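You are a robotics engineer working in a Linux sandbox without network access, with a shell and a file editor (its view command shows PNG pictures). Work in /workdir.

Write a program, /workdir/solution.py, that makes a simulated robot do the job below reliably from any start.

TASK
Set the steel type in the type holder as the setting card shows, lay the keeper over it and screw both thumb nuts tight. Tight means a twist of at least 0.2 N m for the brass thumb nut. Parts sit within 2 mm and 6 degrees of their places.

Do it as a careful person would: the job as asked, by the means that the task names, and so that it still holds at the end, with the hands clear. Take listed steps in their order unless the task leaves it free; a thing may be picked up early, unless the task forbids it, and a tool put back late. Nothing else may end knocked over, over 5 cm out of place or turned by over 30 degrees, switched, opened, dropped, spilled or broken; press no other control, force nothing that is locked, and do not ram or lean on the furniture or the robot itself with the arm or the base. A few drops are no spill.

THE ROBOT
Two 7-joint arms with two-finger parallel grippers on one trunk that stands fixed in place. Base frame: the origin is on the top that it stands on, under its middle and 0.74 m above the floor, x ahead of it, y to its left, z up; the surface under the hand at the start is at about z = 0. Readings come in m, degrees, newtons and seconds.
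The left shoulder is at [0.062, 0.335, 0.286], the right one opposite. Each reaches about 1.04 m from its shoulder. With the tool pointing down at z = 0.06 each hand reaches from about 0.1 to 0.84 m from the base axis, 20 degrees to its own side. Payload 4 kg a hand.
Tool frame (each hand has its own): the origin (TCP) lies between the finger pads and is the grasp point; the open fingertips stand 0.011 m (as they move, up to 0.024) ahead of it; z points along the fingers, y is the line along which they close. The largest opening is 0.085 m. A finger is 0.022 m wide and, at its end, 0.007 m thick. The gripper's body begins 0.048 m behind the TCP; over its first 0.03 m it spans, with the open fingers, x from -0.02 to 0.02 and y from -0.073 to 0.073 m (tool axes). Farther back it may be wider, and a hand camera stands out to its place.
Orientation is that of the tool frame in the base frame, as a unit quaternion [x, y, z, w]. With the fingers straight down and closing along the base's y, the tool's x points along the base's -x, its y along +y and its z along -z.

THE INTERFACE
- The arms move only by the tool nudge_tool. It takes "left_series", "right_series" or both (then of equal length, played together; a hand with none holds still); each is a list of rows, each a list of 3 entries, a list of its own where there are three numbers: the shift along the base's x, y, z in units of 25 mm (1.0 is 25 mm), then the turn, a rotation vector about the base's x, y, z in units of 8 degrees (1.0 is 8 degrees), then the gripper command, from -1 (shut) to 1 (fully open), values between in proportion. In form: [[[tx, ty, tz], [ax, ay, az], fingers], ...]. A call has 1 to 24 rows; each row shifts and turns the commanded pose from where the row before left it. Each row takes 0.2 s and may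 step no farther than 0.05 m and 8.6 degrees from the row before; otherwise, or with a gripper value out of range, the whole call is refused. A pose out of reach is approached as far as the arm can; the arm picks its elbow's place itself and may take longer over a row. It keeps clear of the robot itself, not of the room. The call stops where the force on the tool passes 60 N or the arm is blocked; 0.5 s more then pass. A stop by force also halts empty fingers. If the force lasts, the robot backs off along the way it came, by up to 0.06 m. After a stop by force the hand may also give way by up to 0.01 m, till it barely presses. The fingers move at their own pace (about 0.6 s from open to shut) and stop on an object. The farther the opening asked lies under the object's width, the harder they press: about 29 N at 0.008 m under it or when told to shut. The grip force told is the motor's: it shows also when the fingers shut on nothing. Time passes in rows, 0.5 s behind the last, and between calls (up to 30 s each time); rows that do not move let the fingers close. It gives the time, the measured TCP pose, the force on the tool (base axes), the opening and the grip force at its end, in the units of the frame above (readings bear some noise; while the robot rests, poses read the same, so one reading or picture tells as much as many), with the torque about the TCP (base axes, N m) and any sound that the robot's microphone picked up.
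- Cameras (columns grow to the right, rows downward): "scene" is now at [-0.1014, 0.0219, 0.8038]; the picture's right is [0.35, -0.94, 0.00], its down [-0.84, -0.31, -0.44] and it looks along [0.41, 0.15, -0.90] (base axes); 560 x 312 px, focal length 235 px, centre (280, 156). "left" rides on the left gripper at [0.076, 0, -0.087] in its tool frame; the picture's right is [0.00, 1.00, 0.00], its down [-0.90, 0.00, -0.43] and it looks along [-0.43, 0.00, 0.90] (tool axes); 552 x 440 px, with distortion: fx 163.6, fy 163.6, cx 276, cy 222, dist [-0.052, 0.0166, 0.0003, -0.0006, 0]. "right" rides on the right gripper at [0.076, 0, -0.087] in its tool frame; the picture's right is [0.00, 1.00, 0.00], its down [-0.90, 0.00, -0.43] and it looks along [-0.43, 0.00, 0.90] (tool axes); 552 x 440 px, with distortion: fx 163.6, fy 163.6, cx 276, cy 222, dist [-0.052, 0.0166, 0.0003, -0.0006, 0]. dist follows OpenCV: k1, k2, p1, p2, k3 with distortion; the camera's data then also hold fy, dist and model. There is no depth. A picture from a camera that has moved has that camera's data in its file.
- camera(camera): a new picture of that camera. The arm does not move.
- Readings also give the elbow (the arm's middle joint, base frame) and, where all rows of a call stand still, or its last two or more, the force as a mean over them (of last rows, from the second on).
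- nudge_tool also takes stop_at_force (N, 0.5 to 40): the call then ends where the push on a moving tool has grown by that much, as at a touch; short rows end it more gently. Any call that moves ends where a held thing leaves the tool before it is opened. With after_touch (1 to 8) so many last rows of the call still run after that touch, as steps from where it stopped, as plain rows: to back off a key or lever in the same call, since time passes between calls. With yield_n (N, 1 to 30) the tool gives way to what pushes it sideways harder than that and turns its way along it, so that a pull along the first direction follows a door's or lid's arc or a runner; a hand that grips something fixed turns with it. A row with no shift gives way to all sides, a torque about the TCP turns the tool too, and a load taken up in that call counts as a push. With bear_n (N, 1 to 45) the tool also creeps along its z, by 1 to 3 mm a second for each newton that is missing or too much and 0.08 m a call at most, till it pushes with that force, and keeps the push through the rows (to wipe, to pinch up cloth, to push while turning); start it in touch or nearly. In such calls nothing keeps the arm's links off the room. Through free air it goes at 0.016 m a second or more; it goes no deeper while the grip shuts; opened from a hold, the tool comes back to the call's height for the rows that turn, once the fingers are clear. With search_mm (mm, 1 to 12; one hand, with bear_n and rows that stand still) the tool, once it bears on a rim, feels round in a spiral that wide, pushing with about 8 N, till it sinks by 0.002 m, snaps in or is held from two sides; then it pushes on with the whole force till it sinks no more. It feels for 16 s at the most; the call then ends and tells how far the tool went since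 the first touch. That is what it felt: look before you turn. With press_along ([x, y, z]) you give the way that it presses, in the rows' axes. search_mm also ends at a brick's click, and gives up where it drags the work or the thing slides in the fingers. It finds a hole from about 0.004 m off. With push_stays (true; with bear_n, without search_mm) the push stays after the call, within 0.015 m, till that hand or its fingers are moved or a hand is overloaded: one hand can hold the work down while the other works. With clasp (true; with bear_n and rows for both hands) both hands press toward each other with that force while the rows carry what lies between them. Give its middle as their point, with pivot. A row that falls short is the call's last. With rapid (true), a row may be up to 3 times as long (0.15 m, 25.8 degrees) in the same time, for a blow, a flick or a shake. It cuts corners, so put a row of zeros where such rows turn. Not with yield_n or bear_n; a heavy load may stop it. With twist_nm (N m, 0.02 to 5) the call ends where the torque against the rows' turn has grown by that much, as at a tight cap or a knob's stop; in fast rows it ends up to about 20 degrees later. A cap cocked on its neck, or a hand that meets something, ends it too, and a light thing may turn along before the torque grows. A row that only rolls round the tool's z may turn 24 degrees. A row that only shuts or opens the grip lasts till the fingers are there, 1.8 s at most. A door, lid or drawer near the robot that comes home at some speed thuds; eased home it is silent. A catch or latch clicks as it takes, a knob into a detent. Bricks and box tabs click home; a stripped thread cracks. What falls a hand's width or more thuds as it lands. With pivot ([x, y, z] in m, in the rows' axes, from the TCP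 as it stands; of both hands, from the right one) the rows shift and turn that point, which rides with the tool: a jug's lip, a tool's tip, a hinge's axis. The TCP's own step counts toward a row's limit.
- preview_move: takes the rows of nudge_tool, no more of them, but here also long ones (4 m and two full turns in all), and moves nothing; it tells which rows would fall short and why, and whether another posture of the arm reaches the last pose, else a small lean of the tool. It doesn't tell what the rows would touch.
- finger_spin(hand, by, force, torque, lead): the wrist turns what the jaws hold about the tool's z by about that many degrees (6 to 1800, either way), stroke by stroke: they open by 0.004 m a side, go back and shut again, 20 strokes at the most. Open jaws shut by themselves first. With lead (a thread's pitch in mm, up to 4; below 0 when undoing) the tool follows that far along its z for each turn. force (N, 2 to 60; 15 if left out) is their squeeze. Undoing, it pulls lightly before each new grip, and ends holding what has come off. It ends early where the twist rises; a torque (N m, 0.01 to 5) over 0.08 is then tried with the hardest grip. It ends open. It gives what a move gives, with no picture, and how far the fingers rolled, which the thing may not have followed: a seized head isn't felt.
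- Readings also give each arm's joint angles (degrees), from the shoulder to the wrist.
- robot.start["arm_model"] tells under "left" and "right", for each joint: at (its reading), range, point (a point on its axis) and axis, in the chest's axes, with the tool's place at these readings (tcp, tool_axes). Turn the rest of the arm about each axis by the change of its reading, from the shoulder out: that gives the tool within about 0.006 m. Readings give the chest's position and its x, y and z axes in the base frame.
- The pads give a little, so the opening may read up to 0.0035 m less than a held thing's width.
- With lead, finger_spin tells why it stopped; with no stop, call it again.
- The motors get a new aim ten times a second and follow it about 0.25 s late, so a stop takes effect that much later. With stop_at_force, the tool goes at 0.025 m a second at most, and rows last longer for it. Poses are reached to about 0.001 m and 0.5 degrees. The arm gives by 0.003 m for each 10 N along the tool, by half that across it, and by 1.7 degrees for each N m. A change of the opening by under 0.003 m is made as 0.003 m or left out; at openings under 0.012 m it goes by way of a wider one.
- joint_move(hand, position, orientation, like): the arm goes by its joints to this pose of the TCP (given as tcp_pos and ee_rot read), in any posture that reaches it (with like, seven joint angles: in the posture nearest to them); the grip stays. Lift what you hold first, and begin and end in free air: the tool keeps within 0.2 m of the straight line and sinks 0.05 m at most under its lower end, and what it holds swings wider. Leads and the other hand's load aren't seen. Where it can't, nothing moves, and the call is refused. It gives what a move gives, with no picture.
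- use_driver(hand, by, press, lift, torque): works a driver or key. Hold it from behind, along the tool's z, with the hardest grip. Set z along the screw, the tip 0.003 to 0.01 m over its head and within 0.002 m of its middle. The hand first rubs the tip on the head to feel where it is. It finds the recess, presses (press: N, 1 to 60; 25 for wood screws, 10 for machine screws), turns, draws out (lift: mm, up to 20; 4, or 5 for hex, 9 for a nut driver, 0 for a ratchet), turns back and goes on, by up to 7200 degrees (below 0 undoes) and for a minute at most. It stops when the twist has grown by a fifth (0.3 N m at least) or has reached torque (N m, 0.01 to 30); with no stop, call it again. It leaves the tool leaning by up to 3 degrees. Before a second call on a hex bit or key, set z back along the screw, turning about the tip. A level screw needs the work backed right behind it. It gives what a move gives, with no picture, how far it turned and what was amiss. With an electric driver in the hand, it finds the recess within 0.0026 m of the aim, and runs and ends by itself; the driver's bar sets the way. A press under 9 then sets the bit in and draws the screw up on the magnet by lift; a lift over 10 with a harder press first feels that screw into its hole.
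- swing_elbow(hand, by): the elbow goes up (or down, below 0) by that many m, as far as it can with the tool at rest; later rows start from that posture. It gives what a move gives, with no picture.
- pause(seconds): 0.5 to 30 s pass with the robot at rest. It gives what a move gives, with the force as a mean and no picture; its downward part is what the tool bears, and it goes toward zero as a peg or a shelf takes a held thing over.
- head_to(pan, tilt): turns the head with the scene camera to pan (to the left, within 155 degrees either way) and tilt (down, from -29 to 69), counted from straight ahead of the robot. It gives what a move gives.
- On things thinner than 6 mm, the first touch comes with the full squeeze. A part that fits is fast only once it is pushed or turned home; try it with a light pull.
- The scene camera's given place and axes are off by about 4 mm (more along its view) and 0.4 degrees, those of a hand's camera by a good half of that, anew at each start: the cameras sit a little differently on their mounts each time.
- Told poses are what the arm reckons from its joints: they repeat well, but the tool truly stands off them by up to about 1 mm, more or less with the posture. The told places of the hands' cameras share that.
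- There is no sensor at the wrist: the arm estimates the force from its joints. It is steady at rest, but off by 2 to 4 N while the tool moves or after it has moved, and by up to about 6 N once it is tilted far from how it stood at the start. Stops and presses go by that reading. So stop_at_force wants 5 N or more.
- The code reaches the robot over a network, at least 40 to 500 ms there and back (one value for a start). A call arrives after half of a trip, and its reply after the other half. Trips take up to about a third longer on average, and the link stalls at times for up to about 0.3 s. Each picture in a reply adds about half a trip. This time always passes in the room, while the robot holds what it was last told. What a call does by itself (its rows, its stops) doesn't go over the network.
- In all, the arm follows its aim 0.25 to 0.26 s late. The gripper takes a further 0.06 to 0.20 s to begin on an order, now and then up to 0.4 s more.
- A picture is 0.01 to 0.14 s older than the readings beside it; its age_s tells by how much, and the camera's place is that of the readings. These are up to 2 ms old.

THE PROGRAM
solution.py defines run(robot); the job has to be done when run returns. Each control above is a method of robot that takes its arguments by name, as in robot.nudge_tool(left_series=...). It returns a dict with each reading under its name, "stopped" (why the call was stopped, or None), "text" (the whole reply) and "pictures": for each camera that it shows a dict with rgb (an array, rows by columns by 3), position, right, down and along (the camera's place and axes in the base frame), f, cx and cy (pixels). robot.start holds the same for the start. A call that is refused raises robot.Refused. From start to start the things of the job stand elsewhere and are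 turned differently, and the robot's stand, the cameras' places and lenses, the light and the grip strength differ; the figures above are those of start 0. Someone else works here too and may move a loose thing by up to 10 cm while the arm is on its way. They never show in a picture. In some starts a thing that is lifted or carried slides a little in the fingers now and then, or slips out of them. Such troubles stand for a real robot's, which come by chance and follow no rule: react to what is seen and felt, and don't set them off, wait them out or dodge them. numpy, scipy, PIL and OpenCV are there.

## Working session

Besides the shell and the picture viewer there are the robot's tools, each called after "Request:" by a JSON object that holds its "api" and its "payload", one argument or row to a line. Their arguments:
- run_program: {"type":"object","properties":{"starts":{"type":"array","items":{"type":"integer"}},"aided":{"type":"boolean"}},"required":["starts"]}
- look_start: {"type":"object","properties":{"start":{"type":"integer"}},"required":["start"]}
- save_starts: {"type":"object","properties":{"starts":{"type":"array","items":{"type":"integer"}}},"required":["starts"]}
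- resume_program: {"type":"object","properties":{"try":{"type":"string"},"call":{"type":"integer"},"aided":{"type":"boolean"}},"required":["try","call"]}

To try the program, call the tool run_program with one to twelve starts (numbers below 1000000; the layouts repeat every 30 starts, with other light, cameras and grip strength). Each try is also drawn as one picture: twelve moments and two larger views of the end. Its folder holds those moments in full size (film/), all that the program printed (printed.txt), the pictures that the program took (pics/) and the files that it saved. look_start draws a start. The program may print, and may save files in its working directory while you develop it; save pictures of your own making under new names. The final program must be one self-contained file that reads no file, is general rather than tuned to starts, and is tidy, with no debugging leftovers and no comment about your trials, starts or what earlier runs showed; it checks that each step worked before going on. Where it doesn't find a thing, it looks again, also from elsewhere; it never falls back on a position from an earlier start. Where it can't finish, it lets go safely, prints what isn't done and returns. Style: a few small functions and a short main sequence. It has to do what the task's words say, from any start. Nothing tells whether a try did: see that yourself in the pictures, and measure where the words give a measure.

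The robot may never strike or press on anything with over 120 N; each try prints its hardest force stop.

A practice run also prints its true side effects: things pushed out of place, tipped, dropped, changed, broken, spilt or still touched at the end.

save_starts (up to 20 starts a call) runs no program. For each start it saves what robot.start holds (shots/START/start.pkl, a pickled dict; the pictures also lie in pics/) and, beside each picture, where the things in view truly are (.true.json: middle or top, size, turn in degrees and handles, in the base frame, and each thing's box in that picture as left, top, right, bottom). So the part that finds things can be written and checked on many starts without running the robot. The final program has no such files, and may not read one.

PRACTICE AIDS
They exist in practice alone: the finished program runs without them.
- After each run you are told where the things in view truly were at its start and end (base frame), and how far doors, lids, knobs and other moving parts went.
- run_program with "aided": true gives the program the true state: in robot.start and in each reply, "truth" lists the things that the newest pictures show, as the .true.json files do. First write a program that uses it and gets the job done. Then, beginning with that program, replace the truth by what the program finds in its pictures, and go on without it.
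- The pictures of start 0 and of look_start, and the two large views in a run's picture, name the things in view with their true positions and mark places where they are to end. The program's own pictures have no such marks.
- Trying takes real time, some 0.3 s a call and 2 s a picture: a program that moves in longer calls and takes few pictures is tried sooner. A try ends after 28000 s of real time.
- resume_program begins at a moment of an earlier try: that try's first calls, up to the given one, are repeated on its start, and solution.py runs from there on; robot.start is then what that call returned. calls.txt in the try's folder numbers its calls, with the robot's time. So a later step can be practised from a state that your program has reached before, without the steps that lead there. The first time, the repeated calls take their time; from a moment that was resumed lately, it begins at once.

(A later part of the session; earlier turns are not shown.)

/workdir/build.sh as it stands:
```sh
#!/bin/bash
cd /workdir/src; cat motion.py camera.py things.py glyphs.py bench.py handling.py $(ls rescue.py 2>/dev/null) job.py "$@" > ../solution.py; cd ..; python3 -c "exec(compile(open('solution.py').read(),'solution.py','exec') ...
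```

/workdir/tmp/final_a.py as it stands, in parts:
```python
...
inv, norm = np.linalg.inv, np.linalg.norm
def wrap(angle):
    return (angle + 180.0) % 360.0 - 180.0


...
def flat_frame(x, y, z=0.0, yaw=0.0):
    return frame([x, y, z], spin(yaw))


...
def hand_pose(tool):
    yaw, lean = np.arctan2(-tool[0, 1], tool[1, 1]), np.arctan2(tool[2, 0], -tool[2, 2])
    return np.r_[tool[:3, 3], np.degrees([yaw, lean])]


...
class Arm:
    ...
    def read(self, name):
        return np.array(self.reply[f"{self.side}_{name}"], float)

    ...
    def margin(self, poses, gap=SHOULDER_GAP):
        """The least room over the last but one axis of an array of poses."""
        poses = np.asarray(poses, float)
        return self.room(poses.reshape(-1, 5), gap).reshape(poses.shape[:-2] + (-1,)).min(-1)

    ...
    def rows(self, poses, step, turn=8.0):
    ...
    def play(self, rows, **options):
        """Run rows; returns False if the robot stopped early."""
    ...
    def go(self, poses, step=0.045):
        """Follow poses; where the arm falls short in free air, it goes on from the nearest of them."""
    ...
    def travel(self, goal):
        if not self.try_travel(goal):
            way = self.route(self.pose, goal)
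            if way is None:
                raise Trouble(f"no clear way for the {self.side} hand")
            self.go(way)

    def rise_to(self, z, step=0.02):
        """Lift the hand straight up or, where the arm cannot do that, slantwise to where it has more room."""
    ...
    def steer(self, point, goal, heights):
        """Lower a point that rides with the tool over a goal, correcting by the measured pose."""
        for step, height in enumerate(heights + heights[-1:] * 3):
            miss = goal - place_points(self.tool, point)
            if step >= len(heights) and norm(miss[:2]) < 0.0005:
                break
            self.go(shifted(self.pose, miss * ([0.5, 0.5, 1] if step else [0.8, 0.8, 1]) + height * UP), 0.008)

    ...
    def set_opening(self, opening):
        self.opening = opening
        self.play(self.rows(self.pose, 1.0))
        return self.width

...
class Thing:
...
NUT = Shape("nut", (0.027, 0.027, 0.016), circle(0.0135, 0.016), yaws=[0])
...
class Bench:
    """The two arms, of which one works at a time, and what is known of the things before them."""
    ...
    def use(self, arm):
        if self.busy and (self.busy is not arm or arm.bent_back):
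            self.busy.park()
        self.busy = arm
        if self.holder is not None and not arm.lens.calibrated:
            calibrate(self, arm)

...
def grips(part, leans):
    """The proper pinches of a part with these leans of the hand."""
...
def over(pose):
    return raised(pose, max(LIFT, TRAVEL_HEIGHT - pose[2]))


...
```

View /workdir/tmp/lines.png

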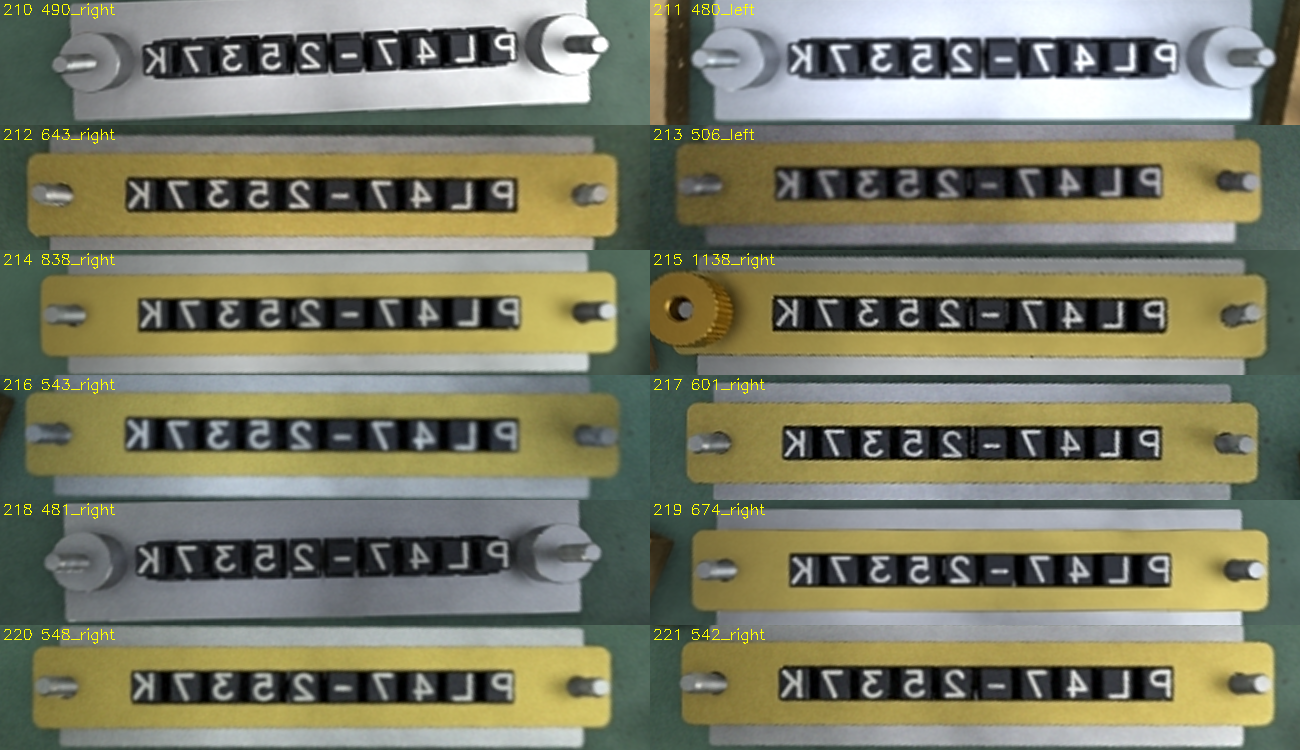

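```bash
cd /workdir; cat src/nuttest.py; cat > tmp/ev.py <<'EOF'
import sys, glob
for d in sorted(glob.glob(sys.argv[1])):
    C = [l.split() for l in open(d + '/calls.txt')]; C = [(int(c[0]), float(c[1]), c[3]) for c in C]
    ev = []
    for i in range(1, len(C) - 1):
        if C[i][2] == 'pause' and C[i + 1][2] != 'camera':
            ev.append((C[i][0], C[i][1], round(C[i][1] - C[i - 1][1], 1), C[i - 1][2][:5], C[i + 1][2][:5]))
    base = min(round(C[i][1] - C[i - 1][1], 1) for i in range(1, len(C) - 1) if C[i][2] == 'pause')
    print(d, 'look pause', base, [(e[0], round(e[2] - base + .5, 1)) for e in ev])
EOF
./py tmp/ev.py 'runs/046_start*'; cat runs/046_start212/pics/643_right.json | tr -d ' \n' | cut -c1-600
```

```text
def choose_type(bench): pass
def set_line(bench): pass
hook('spin_nut', lambda r, arm, by: say('   spun', r, [k for k in arm.reply if not k.startswith(('left_', 'right_'))]))
runs/046_start210 look pause 1.1 [(587, 1.2)]
runs/046_start211 look pause 1.0 [(584, 1.1)]
runs/046_start212 look pause 1.1 [(496, 1.1), (673, 1.0)]
runs/046_start213 look pause 1.1 [(591, 1.2)]
runs/046_start214 look pause 1.1 [(414, 1.1), (509, 1.1), (551, 1.1), (689, 1.5), (727, 1.6), (881, 1.1)]
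runs/046_start215 look pause 1.0 [(82, 1.1), (232, 1.1), (587, 1.1), (740, 1.1), (978, 1.2), (1098, 1.1)]
runs/046_start216 look pause 1.0 [(605, 1.0)]
runs/046_start217 look pause 1.1 [(132, 1.5), (134, 1.6), (347, 1.5), (349, 1.6), (353, 1.2), (514, 1.6), (526, 1.5), (533, 1.6), (538, 1.5), (542, 1.5), (653, 1.1)]
runs/046_start218 look pause 1.2 [(576, 1.1)]
runs/046_start219 look pause 1.4 [(221, 1.0), (413, 1.0), (611, 1.1), (744, 1.1)]
runs/046_start220 look pause 1.2 [(234, 1.5), (242, 1.5), (407, 1.6), (410, 1.5), (599, 1.0)]
runs/046_start221 look pause 1.0 [(179, 1.6), (626, 1.1)]
{"position":[0.2316,0.1265,0.2124],"right":[0.3199,0.9474,-0.0023],"down":[0.8564,-0.2882,0.4283],"along":[0.4052,-0.139,-0.9037],"f":163.6,"cx":276.0,"cy":222.0,"fy":163.6,"dist":[-0.052,0.0166,0.0003,-0.0006,0],"model":"radial","age_s":0.038}
```

```bash
cd /workdir; for e in 212:496 214:414 214:509 214:551 215:82 215:232 215:587 215:740 215:978 217:353 219:221 219:413 219:611; do s=${e%:*}; c=${e#*:}; echo "$e $(sed -n $((c-6)),$((c+4))p runs/046_start$s/calls.txt | awk '{printf "%s ", substr($4,1,3)}')"; done
cat > src/measure.py <<'EOF'


def run(robot):
    np.set_printoptions(precision=3, suppress=True)
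    bench = Bench(robot)

    def truth(arm):
        robot.pause(seconds=0.5)
        things = robot.camera(camera=arm.side)["truth"]
        return [t for t in things if "thumb nut" in t["name"]], [t for t in things if t["name"] == "type keeper"][0]

    nuts = [t for t in robot.camera(camera="scene")["truth"] if "thumb nut" in t["name"]]
    for nut in nuts:
        part = Thing(NUT, flat_frame(*nut["centre"][:2], nut["centre"][2] - 0.008))
        ways = [(arm.margin([w.pick, over(w.pick), w.pick + [0, 0, 0, -40, 0]], 0.0), i, arm, w)
                for arm in bench.arms for i, w in enumerate(grips(part, [0]))]
        _, _, arm, way = max(ways, key=lambda w: w[0])
        bench.use(arm)
        arm.opening = 0.045
        arm.travel(over(way.pick))

        def relative():
            found, keeper = truth(arm)
            mine = min(found, key=lambda t: norm(np.subtract(t["centre"], nut["centre"])))
            return round(wrap(mine["yaw"] - keeper["yaw"]), 1), keeper["yaw"]

        before = relative()
        arm.steer(np.zeros(3), way.pick[:3], [0.02, 0.008, 0.0])
        arm.set_opening(0.0)
        zero, torques = arm.read("ft_torque")[2], []
        for _ in range(14):
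            arm.play(arm.rows(arm.pose + [0, 0, 0, -0.4, 0], 1.0))
            torques.append(arm.read("ft_torque")[2] - zero)
            if abs(torques[-1]) > 0.3:
                break
        arm.set_opening(0.045)
        arm.rise_to(over(way.pick)[2])
        print("nut on keeper, keeper yaw: before", before, "after", relative(), "torques", np.array(torques))
EOF
./build.sh measure.py
```

```text
212:496 nud pre nud nud pau cam pau nud pre nud pau 
214:414 nud nud nud nud pre nud pau nud pre nud pau 
214:509 nud nud nud nud nud nud pau nud pre nud pau 
214:551 nud nud nud nud nud nud pau nud nud pre nud 
215:82 nud nud nud nud nud nud pau nud pre nud pau 
215:232 nud nud pre nud pre nud pau nud pre nud pau 
215:587 nud nud nud nud pre nud pau nud pre nud pau 
215:740 nud nud nud nud nud nud pau nud nud pre nud 
215:978 nud pre nud nud pau cam pau nud pre nud pau 
217:353 pau nud pau nud pau cam pau nud pre nud pau 
219:221 nud nud nud nud nud nud pau nud pre nud pau 
219:413 nud nud nud nud nud nud pau nud pre nud pau 
219:611 nud nud nud nud nud nud pau nud nud pre nud 
1780 solution.py
```

Request:
{"api": "resume_program", "payload": {
  "try": "046_start212",
  "call": 677,
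  "aided": true
}}

```text
start 212: the program ran to its end; ended at 1287 s after 56 calls; force stops 0; side effects: none; picture: runs/047_start212/film.png
truly, at the start (base frame, m): figure seven type middle [0.215, 0.46, 0.025], turned -113.0 degrees; dash type middle [0.19, 0.401, 0.025], turned -113.0 degrees; letter k type middle [0.178, 0.371, 0.025], turned -113.0 degrees; figure two type middle [0.264, 0.422, 0.025], turned -113.0 degrees; letter p type middle [0.239, 0.363, 0.025], turned -113.0 degrees; figure three type middle [0.198, -0.088, 0.025], turned -104.0 degrees; figure five type middle [0.19, -0.119, 0.025], turned -104.0 degrees; letter l type middle [0.182, -0.15, 0.025], turned -104.0 degrees; figure seven type middle [0.26, -0.087, 0.025], turned -104.0 degrees; figure four type middle [0.244, -0.149, 0.025], turned -104.0 degrees; type keeper middle [0.341, 0.125, 0.02], turned -95.0 degrees; brass thumb nut middle [0.361, 0.332, 0.008], turned -70.0 degrees; brass thumb nut middle [0.359, -0.089, 0.008], turned -86.0 degrees; setting card middle [0.523, 0.308, 0.133], turned -90.0 degrees; figure one type middle [0.251, 0.392, 0.025], turned -113.0 degrees; keeper rest middle [0.341, 0.125, 0.009], turned -95.0 degrees
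truly, at the end (base frame, m): figure seven type middle [0.245, 0.186, 0.027], turned -90.0 degrees; dash type middle [0.245, 0.122, 0.027], turned -90.0 degrees; letter k type middle [0.245, 0.202, 0.027], turned -90.0 degrees; figure two type middle [0.245, 0.138, 0.027], turned -91.0 degrees; letter p type middle [0.244, 0.058, 0.027], turned -91.0 degrees; figure three type middle [0.245, 0.17, 0.027], turned -90.0 degrees; figure five type middle [0.245, 0.154, 0.027], turned -90.0 degrees; letter l type middle [0.244, 0.074, 0.027], turned -90.0 degrees; figure seven type middle [0.244, 0.106, 0.027], turned -90.0 degrees; figure four type middle [0.244, 0.09, 0.027], turned -90.0 degrees; type keeper middle [0.245, 0.129, 0.039], turned -90.0 degrees; brass thumb nut middle [0.244, 0.024, 0.049], turned -91.0 degrees; brass thumb nut middle [0.245, 0.236, 0.049], turned 78.0 degrees; type holder middle [0.244, 0.13, 0.027], turned -90.0 degrees; figure one type middle [0.251, 0.392, 0.025], turned -113.0 degrees; keeper rest middle [0.341, 0.125, 0.009], turned -95.0 degrees
nut on keeper, keeper yaw: before (0.0, -90.0) after (-1.0, -90.0) torques [ 0.21  0.12  0.22  0.18  0.08  0.04  0.15  0.07  0.16  0.08  0.09  0.05
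  0.03 -0.03]
nut on keeper, keeper yaw: before (169.0, -90.0) after (168.0, -90.0) torques [ 0.08  0.14  0.2   0.21  0.18  0.16  0.26  0.06  0.2   0.08 -0.07  0.02
  0.19  0.11]
```

```bash
cd /workdir; sed -i 's/\[0, 0, 0, -0.4, 0\]/[0, 0, 0, -2.0, 0]/; s/abs(torques\[-1\]) > 0.3/abs(torques[-1]) > 0.9/' src/measure.py; sed -i 's/torques.append(arm.read("ft_torque")\[2\] - zero)/torques.append(np.mean([robot.pause(seconds=0.5)[arm.side + "_ft_torque"][2] for _ in range(3)]) - zero)/; s/zero, torques = arm.read("ft_torque")\[2\], \[\]/zero, torques = np.mean([robot.pause(seconds=0.5)[arm.side + "_ft_torque"][2] for _ in range(3)]), []; print("zero", zero, arm.read("finger_force"))/' src/measure.py; ./build.sh measure.py
```

```text
1780 solution.py
```

Request:
{"api": "resume_program", "payload": {
  "try": "046_start212",
  "call": 677,
  "aided": true
}}

```text
start 212: the program ran to its end; ended at 1388 s after 145 calls; force stops 0; side effects: none; picture: runs/048_start212/film.png
truly, at the start (base frame, m): figure seven type middle [0.215, 0.46, 0.025], turned -113.0 degrees; dash type middle [0.19, 0.401, 0.025], turned -113.0 degrees; letter k type middle [0.178, 0.371, 0.025], turned -113.0 degrees; figure two type middle [0.264, 0.422, 0.025], turned -113.0 degrees; letter p type middle [0.239, 0.363, 0.025], turned -113.0 degrees; figure three type middle [0.198, -0.088, 0.025], turned -104.0 degrees; figure five type middle [0.19, -0.119, 0.025], turned -104.0 degrees; letter l type middle [0.182, -0.15, 0.025], turned -104.0 degrees; figure seven type middle [0.26, -0.087, 0.025], turned -104.0 degrees; figure four type middle [0.244, -0.149, 0.025], turned -104.0 degrees; type keeper middle [0.341, 0.125, 0.02], turned -95.0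 degrees; brass thumb nut middle [0.361, 0.332, 0.008], turned -70.0 degrees; brass thumb nut middle [0.359, -0.089, 0.008], turned -86.0 degrees; setting card middle [0.523, 0.308, 0.133], turned -90.0 degrees; figure one type middle [0.251, 0.392, 0.025], turned -113.0 degrees; keeper rest middle [0.341, 0.125, 0.009], turned -95.0 degrees
truly, at the end (base frame, m): figure seven type middle [0.245, 0.186, 0.027], turned -90.0 degrees; dash type middle [0.245, 0.122, 0.027], turned -90.0 degrees; letter k type middle [0.245, 0.202, 0.027], turned -90.0 degrees; figure two type middle [0.245, 0.138, 0.027], turned -91.0 degrees; letter p type middle [0.244, 0.058, 0.027], turned -91.0 degrees; figure three type middle [0.245, 0.17, 0.027], turned -90.0 degrees; figure five type middle [0.245, 0.154, 0.027], turned -90.0 degrees; letter l type middle [0.244, 0.074, 0.027], turned -90.0 degrees; figure seven type middle [0.244, 0.106, 0.027], turned -90.0 degrees; figure four type middle [0.244, 0.09, 0.027], turned -90.0 degrees; type keeper middle [0.245, 0.129, 0.039], turned -90.0 degrees; brass thumb nut middle [0.244, 0.024, 0.049], turned -93.0 degrees; brass thumb nut middle [0.245, 0.236, 0.049], turned 75.0 degrees; type holder middle [0.244, 0.13, 0.027], turned -90.0 degrees; figure one type middle [0.251, 0.392, 0.025], turned -113.0 degrees; keeper rest middle [0.341, 0.125, 0.009], turned -95.0 degrees
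zero 0.18000000000000002 43.5
nut on keeper, keeper yaw: before (0.0, -90.0) after (-3.0, -90.0) torques [ 0.057 -0.027  0.027  0.073  0.023  0.097  0.15   0.117 -0.037  0.13
  0.097  0.037 -0.07  -0.067]
zero 0.16333333333333333 44.4
nut on keeper, keeper yaw: before (169.0, -90.0) after (165.0, -90.0) torques [-0.03   0.08  -0.177 -0.1   -0.003 -0.053  0.087  0.127  0.18  -0.11
 -0.027  0.027  0.13   0.023]
```

```bash
cd /workdir; grep -hE "spin|wrung|tighten|twist|torque" runs/044_start140/log.txt | cut -c1-330; echo; cat runs/04[04]_start*/log.txt runs/03[89]_start*/log.txt | grep -E "STOP" | grep -E "finger_spin|twist|torque" | sed -E 's/^.*# [0-9]+ //; s/[0-9.]+ N m/X N m/' | sort | uniq -c | sort -rn | head
```

```text
[715s 550]     # 523 spin [295.3, 286.0, 74.9] 0.0412 ['fingers rolled: 970.0']
[786s 618]     # 524 spin [294.8, 285.5, 72.3] 0.0412 ['fingers rolled: 910.0']
[834s 665]     # 525 finger_spin STOP the twist at the wrist rose to the torque asked for
[834s 665]     # 525 spin [295.5, 285.1, 70.7] 0.0412 ['fingers rolled: 271.0', 'stopped: the twist at the wrist rose to the torque asked for']
[855s 686]   wrung
[866s 697]     # 535 finger_spin STOP the twist at the wrist rose to the torque asked for
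[866s 697]     # 535 spin [298.6, 284.1, 70.7] 0.0416 ['fingers rolled: 0.0', 'stopped: the twist at the wrist rose to the torque asked for']
[866s 697]   tighten True 70.7
[983s 806]     # 575 spin [294.9, 73.8, 74.2] 0.0416 ['fingers rolled: 1030.0']
[1055s 886]     # 576 spin [294.0, 74.0, 72.3] 0.0416 ['fingers rolled: 900.0']
[1093s 932]     # 577 finger_spin STOP the twist at the wrist rose to the torque asked for
[1093s 932]     # 577 spin [294.0, 73.8, 72.2] 0.0412 ['fingers rolled: 233.0', 'stopped: the twist at the wrist rose to the torque asked for']
[1116s 959]   wrung
[1128s 972]     # 587 finger_spin STOP the twist at the wrist rose to the torque asked for
[1128s 972]     # 587 spin [293.3, 73.3, 71.1] 0.0416 ['fingers rolled: 0.0', 'stopped: the twist at the wrist rose to the torque asked for']
[1128s 972]   tighten True 71.1

    199 finger_spin STOP the twist at the wrist rose to the torque asked for
      1 finger_spin STOP the jaws are shut, and hold nothing
      1 finger_spin STOP the grip shut on nothing
```

```bash
cd /workdir; python3 - <<'EOF'
s = open('src/measure.py').read()
i = s.index('        before = relative()')
s = s[:i] + '''        for torque in (0.2, 0.3, 0.45):
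            before = relative()
            arm.steer(np.zeros(3), way.pick[:3], [0.02, 0.008, 0.0])
            grip = arm.pose
            arm.set_opening(0.0)
            arm.play(arm.rows(grip + [0, 0, 0, -30, 0], 1.0, 2.0), twist_nm=torque)
            stop, rolled = arm.reply["stopped"], wrap(hand_pose(arm.tool)[3] - grip[3])
            arm.aim = arm.tool
            arm.set_opening(0.045)
            arm.go(grip)
            arm.rise_to(over(way.pick)[2])
            print(torque, "nut on keeper before", before[0], "after", relative()[0], "hand rolled", round(rolled, 1), (stop or "no stop")[:110])
'''
open('src/measure.py', 'w').write(s)
EOF
./build.sh measure.py
```

```text
1780 solution.py
```

Request:
{"api": "resume_program", "payload": {
  "try": "046_start212",
  "call": 677,
  "aided": true
}}

```text
start 212: the program ran to its end; ended at 1330 s after 88 calls; force stops 0; side effects: none; picture: runs/049_start212/film.png
truly, at the start (base frame, m): figure seven type middle [0.215, 0.46, 0.025], turned -113.0 degrees; dash type middle [0.19, 0.401, 0.025], turned -113.0 degrees; letter k type middle [0.178, 0.371, 0.025], turned -113.0 degrees; figure two type middle [0.264, 0.422, 0.025], turned -113.0 degrees; letter p type middle [0.239, 0.363, 0.025], turned -113.0 degrees; figure three type middle [0.198, -0.088, 0.025], turned -104.0 degrees; figure five type middle [0.19, -0.119, 0.025], turned -104.0 degrees; letter l type middle [0.182, -0.15, 0.025], turned -104.0 degrees; figure seven type middle [0.26, -0.087, 0.025], turned -104.0 degrees; figure four type middle [0.244, -0.149, 0.025], turned -104.0 degrees; type keeper middle [0.341, 0.125, 0.02], turned -95.0 degrees; brass thumb nut middle [0.361, 0.332, 0.008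], turned -70.0 degrees; brass thumb nut middle [0.359, -0.089, 0.008], turned -86.0 degrees; setting card middle [0.523, 0.308, 0.133], turned -90.0 degrees; figure one type middle [0.251, 0.392, 0.025], turned -113.0 degrees; keeper rest middle [0.341, 0.125, 0.009], turned -95.0 degrees
truly, at the end (base frame, m): figure seven type middle [0.245, 0.186, 0.027], turned -90.0 degrees; dash type middle [0.245, 0.122, 0.027], turned -90.0 degrees; letter k type middle [0.245, 0.202, 0.027], turned -90.0 degrees; figure two type middle [0.245, 0.138, 0.027], turned -91.0 degrees; letter p type middle [0.244, 0.058, 0.027], turned -91.0 degrees; figure three type middle [0.245, 0.17, 0.027], turned -90.0 degrees; figure five type middle [0.245, 0.154, 0.027], turned -90.0 degrees; letter l type middle [0.244, 0.074, 0.027], turned -90.0 degrees; figure seven type middle [0.244, 0.106, 0.027], turned -90.0 degrees; figure four type middle [0.244, 0.09, 0.027], turned -90.0 degrees; type keeper middle [0.245, 0.129, 0.039], turned -90.0 degrees; brass thumb nut middle [0.244, 0.024, 0.049], turned -91.0 degrees; brass thumb nut middle [0.245, 0.236, 0.049], turned 78.0 degrees; type holder middle [0.244, 0.13, 0.027], turned -90.0 degrees; figure one type middle [0.251, 0.392, 0.025], turned -113.0 degrees; keeper rest middle [0.341, 0.125, 0.009], turned -95.0 degrees
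0.2 nut on keeper before 0.0 after 0.0 hand rolled -0.6 stopped in row 2 (right hand): the torque grew by the amount asked; the commanded pose is now the measured one
0.3 nut on keeper before 0.0 after -1.0 hand rolled -10.7 stopped in row 7 (right hand): the torque grew by the amount asked; the commanded pose is now the measured one
0.45 nut on keeper before -1.0 after -1.0 hand rolled -12.5 stopped in row 8 (right hand): the torque grew by the amount asked; the commanded pose is now the measured one
0.2 nut on keeper before 169.0 after 169.0 hand rolled -0.5 stopped in row 2 (right hand): the torque grew by the amount asked; the commanded pose is now the measured one
0.3 nut on keeper before 169.0 after 169.0 hand rolled -0.5 stopped in row 2 (right hand): the torque grew by the amount asked; the commanded pose is now the measured one
0.45 nut on keeper before 169.0 after 168.0 hand rolled -13.1 stopped in row 8 (right hand): the torque grew by the amount asked; the commanded pose is now the measured one
```

```bash
cd /workdir; rm src/measure.py; cat > solution.py <<'EOF'
def run(robot):
    s = robot.start
    print((s.get("stopped") or "no stop")[:90], s["left_width"], s["left_tcp_pos"], s["right_width"], s["right_tcp_pos"], [l for l in s["text"].split("\n") if "sound" in l or "hear" in l])
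EOF
```

```text
(no output)
```

Request:
{"api": "resume_program", "payload": {
  "try": "046_start214",
  "call": 413,
  "aided": true
}}

```text
start 214: the program ran to its end; ended at 525 s after 0 calls; force stops 0; side effects: none; picture: runs/050_start214/film.png
truly, at the start (base frame, m): figure seven type middle [0.194, 0.456, 0.025], turned -69.0 degrees; dash type middle [0.217, 0.396, 0.025], turned -69.0 degrees; letter k type middle [0.229, 0.366, 0.025], turned -69.0 degrees; figure two type middle [0.256, 0.463, 0.025], turned -69.0 degrees; letter p type middle [0.279, 0.403, 0.025], turned -69.0 degrees; figure three type middle [0.149, -0.084, 0.025], turned -105.0 degrees; figure five type middle [0.141, -0.115, 0.025], turned -105.0 degrees; letter l type middle [0.133, -0.146, 0.025], turned -105.0 degrees; figure seven type middle [0.212, -0.084, 0.025], turned -105.0 degrees; figure four type middle [0.195, -0.146, 0.025], turned -105.0 degrees; type keeper middle [0.386, 0.159, 0.02], turned -87.0 degrees; brass thumb nut middle [0.305, 0.305, 0.008], turned -67.0 degrees; brass thumb nut middle [0.379, -0.081, 0.008], turned -97.0 degrees; keeper rest middle [0.386, 0.159, 0.009], turned -87.0 degrees; type holder middle [0.245, 0.13, 0.027], turned -90.0 degrees; letter f type middle [0.203, -0.115, 0.025], turned -105.0 degrees
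truly, at the end (base frame, m): figure seven type middle [0.244, 0.186, 0.027], turned -90.0 degrees; dash type middle [0.245, 0.122, 0.027], turned -90.0 degrees; letter k type middle [0.244, 0.202, 0.027], turned -90.0 degrees; figure two type middle [0.245, 0.138, 0.027], turned -90.0 degrees; letter p type middle [0.312, 0.194, 0.019], turned -82.0 degrees; letter l type middle [0.245, 0.074, 0.027], turned -90.0 degrees; type keeper middle [0.386, 0.159, 0.02], turned -87.0 degrees; brass thumb nut middle [0.305, 0.305, 0.008], turned -67.0 degrees; brass thumb nut middle [0.379, -0.081, 0.008], turned -97.0 degrees; type holder middle [0.245, 0.13, 0.027], turned -90.0 degrees; keeper rest middle [0.386, 0.159, 0.009], turned -87.0 degrees; type block middle [0.239, 0.422, 0.008], turned -69.0 degrees; figure one type middle [0.267, 0.433, 0.025], turned -69.0 degrees; outer plate middle [0.212, -0.807, 0.02], turned -90.0 degrees; type block middle [0.174, -0.107, 0.008], turned -106.0 degrees; letter e type middle [0.206, 0.426, 0.025], turned -69.0 degrees
stopped in row 12 (left hand): the held thing left the tool; the commanded pose is now the 0.0 [0.299, 0.1483, 0.1132] 0.0281 [0.1687, -0.7355, 0.3111] []
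```

Request:
{"api": "resume_program", "payload": {
  "try": "046_start215",
  "call": 81,
  "aided": true
}}

```text
start 215: the program ran to its end; ended at 134 s after 0 calls; force stops 0; side effects: none; picture: runs/051_start215/film.png
truly, at the start (base frame, m): figure seven type middle [0.205, 0.402, 0.025], turned -74.0 degrees; dash type middle [0.223, 0.34, 0.025], turned -74.0 degrees; letter k type middle [0.232, 0.31, 0.025], turned -74.0 degrees; figure two type middle [0.267, 0.403, 0.025], turned -74.0 degrees; letter p type middle [0.285, 0.342, 0.025], turned -74.0 degrees; figure three type middle [0.185, -0.128, 0.025], turned -126.0 degrees; figure five type middle [0.166, -0.154, 0.025], turned -126.0 degrees; letter l type middle [0.148, -0.18, 0.025], turned -126.0 degrees; figure seven type middle [0.243, -0.15, 0.025], turned -126.0 degrees; figure four type middle [0.206, -0.202, 0.025], turned -126.0 degrees; type keeper middle [0.343, 0.113, 0.02], turned -108.0 degrees; brass thumb nut middle [0.352, 0.297, 0.008], turned -90.0 degrees; brass thumb nut middle [0.341, -0.048, 0.008], turned -90.0 degrees; setting card middle [0.54, 0.279, 0.133], turned -86.0 degrees; figure one type middle [0.276, 0.373, 0.025], turned -74.0 degrees; keeper rest middle [0.343, 0.113, 0.009], turned -108.0 degrees
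truly, at the end (base frame, m): figure seven type middle [0.205, 0.402, 0.025], turned -74.0 degrees; dash type middle [0.223, 0.34, 0.025], turned -74.0 degrees; letter k type middle [0.231, 0.309, 0.025], turned -73.0 degrees; figure two type middle [0.267, 0.403, 0.025], turned -74.0 degrees; letter p type middle [0.285, 0.342, 0.025], turned -74.0 degrees; figure three type middle [0.185, -0.128, 0.025], turned -126.0 degrees; figure five type middle [0.166, -0.154, 0.025], turned -126.0 degrees; letter l type middle [0.148, -0.18, 0.025], turned -126.0 degrees; figure seven type middle [0.243, -0.15, 0.025], turned -126.0 degrees; figure four type middle [0.206, -0.202, 0.025], turned -126.0 degrees; type keeper middle [0.343, 0.113, 0.02], turned -108.0 degrees; brass thumb nut middle [0.352, 0.297, 0.008], turned -90.0 degrees; brass thumb nut middle [0.341, -0.048, 0.008], turned -90.0 degrees; letter e type middle [0.214, 0.371, 0.025], turned -74.0 degrees; figure one type middle [0.276, 0.373, 0.025], turned -74.0 degrees; type block middle [0.247, 0.364, 0.008], turned -74.0 degrees
stopped in row 4 (right hand): the held thing left the tool; the commanded pose is now the 0.0853 [0.1689, 0.7361, 0.309] 0.0 [0.232, 0.3089, 0.1113] []
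```

Request:
{"api": "resume_program", "payload": {
  "try": "046_start219",
  "call": 220,
  "aided": true
}}

```text
start 219: the program ran to its end; ended at 385 s after 0 calls; force stops 0; side effects: none; picture: runs/052_start219/film.png
truly, at the start (base frame, m): figure seven type middle [0.185, 0.429, 0.025], turned -115.0 degrees; dash type middle [0.158, 0.371, 0.025], turned -115.0 degrees; letter k type middle [0.145, 0.342, 0.025], turned -115.0 degrees; figure two type middle [0.233, 0.389, 0.025], turned -115.0 degrees; letter p type middle [0.206, 0.331, 0.025], turned -115.0 degrees; figure three type middle [0.153, -0.156, 0.025], turned -77.0 degrees; figure five type middle [0.161, -0.187, 0.025], turned -77.0 degrees; letter l type middle [0.168, -0.218, 0.025], turned -77.0 degrees; figure seven type middle [0.208, -0.127, 0.025], turned -77.0 degrees; figure four type middle [0.223, -0.189, 0.025], turned -77.0 degrees; type keeper middle [0.282, 0.11, 0.02], turned -88.0 degrees; brass thumb nut middle [0.315, 0.349, 0.008], turned -56.0 degrees; brass thumb nut middle [0.298, -0.099, 0.008], turned -110.0 degrees; setting card middle [0.461, 0.331, 0.133], turned -88.0 degrees; type holder leaflet middle [0.512, -0.198, 0.133], turned -87.0 degrees; keeper rest middle [0.282, 0.11, 0.009], turned -88.0 degrees
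truly, at the end (base frame, m): figure seven type middle [0.195, 0.186, 0.027], turned -90.0 degrees; dash type middle [0.158, 0.37, 0.025], turned -115.0 degrees; letter k type middle [0.195, 0.202, 0.027], turned -90.0 degrees; figure two type middle [0.195, 0.138, 0.027], turned -90.0 degrees; letter p type middle [0.206, 0.331, 0.025], turned -115.0 degrees; figure three type middle [0.153, -0.156, 0.025], turned -77.0 degrees; figure five type middle [0.161, -0.187, 0.025], turned -77.0 degrees; letter l type middle [0.168, -0.218, 0.025], turned -77.0 degrees; figure seven type middle [0.208, -0.127, 0.025], turned -77.0 degrees; type keeper middle [0.282, 0.11, 0.02], turned -88.0 degrees; brass thumb nut middle [0.315, 0.349, 0.008], turned -56.0 degrees; brass thumb nut middle [0.298, -0.099, 0.008], turned -110.0 degrees; letter e type middle [0.171, 0.399, 0.025], turned -115.0 degrees; figure one type middle [0.219, 0.36, 0.025], turned -115.0 degrees; type block middle [0.192, 0.372, 0.008], turned -115.0 degrees; type holder middle [0.195, 0.13, 0.027], turned -90.0 degrees
stopped in row 4 (right hand): the held thing left the tool; the commanded pose is now the 0.0229 [0.1684, 0.7351, 0.3107] 0.0 [0.1586, 0.3696, 0.109] []
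```

```bash
cd /workdir; ./build.sh; md5sum solution.py; cat > tmp/evp.py <<'EOF'
import glob, cv2, numpy as np
rows = []
for s, c in ((212, 496), (215, 978), (217, 353)):
    C = [l.split() for l in open(f'runs/046_start{s}/calls.txt')]
    k = sum(1 for l in C if l[3] == 'camera' and int(l[0]) < c)
    P = sorted((p for p in glob.glob(f'runs/046_start{s}/pics/*.png') if not p.split('/')[-1].startswith('000')), key=lambda p: int(p.split('/')[-1].split('_')[0]))
    print(s, k, len(P), sum(1 for l in C if l[3] == 'camera'))
    T = []
    for p in P[k - 2:k + 1]:
        im = cv2.imread(p)[:340, 60:492].copy(); cv2.putText(im, f"{s} {p.split('/')[-1]}", (2, 16), 0, .6, (0, 255, 255)); T.append(im)
    rows.append(np.hstack(T))
cv2.imwrite('tmp/evp.png', np.vstack(rows))
EOF
./py tmp/evp.py
```

```text
1742 solution.py
1247d1e5862b5bc12e998be00b4fd68b  solution.py
212 65 89 89
215 130 150 150
217 45 77 77
```

View /workdir/tmp/evp.png

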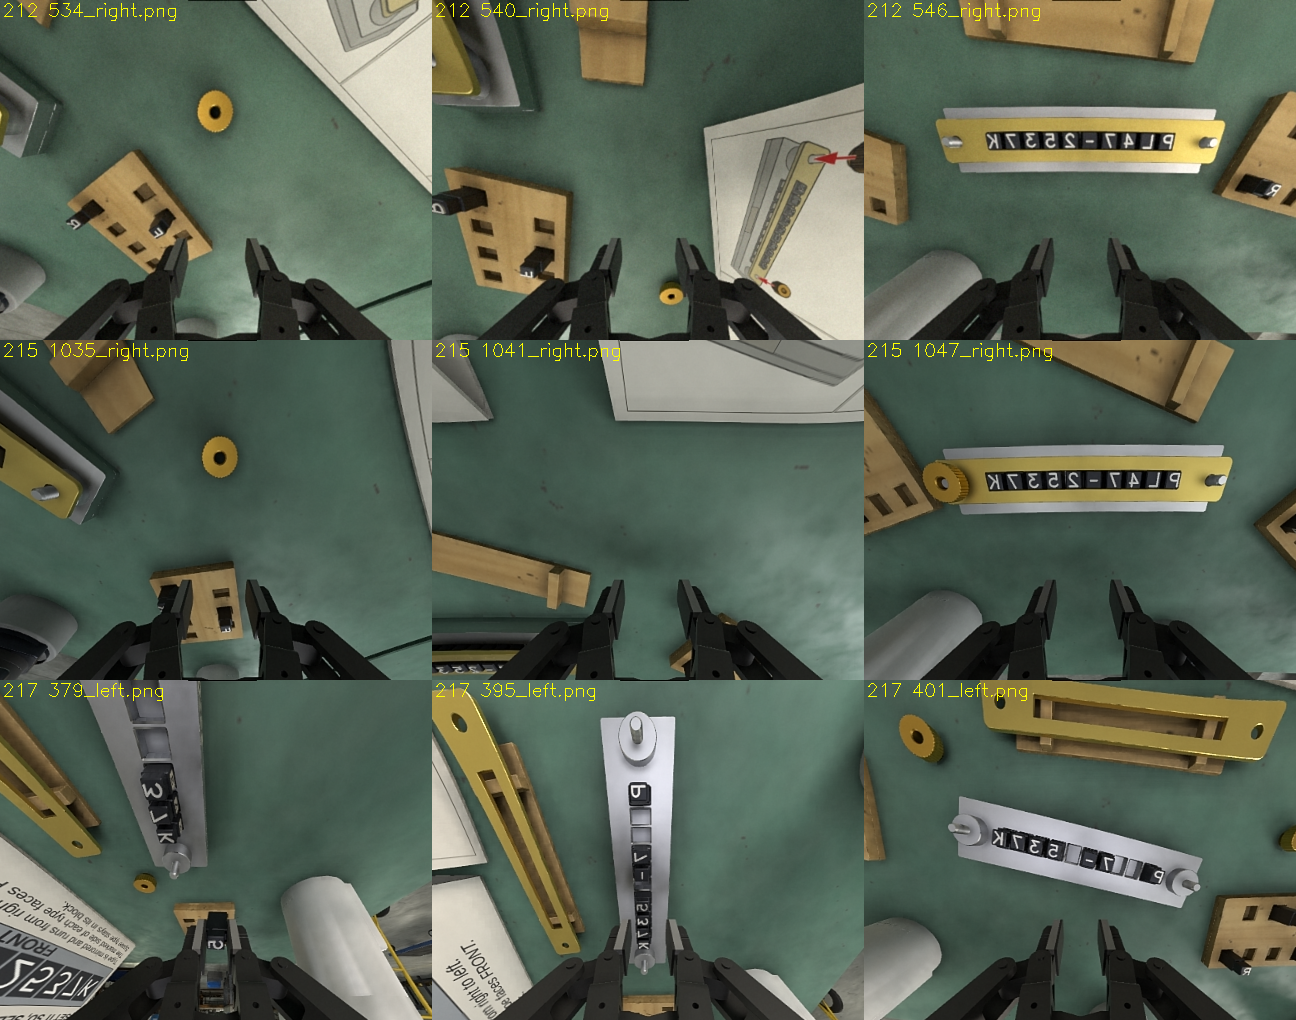

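```bash
cd /workdir; ./build.sh devlog.py
```

```text
1852 solution.py
```

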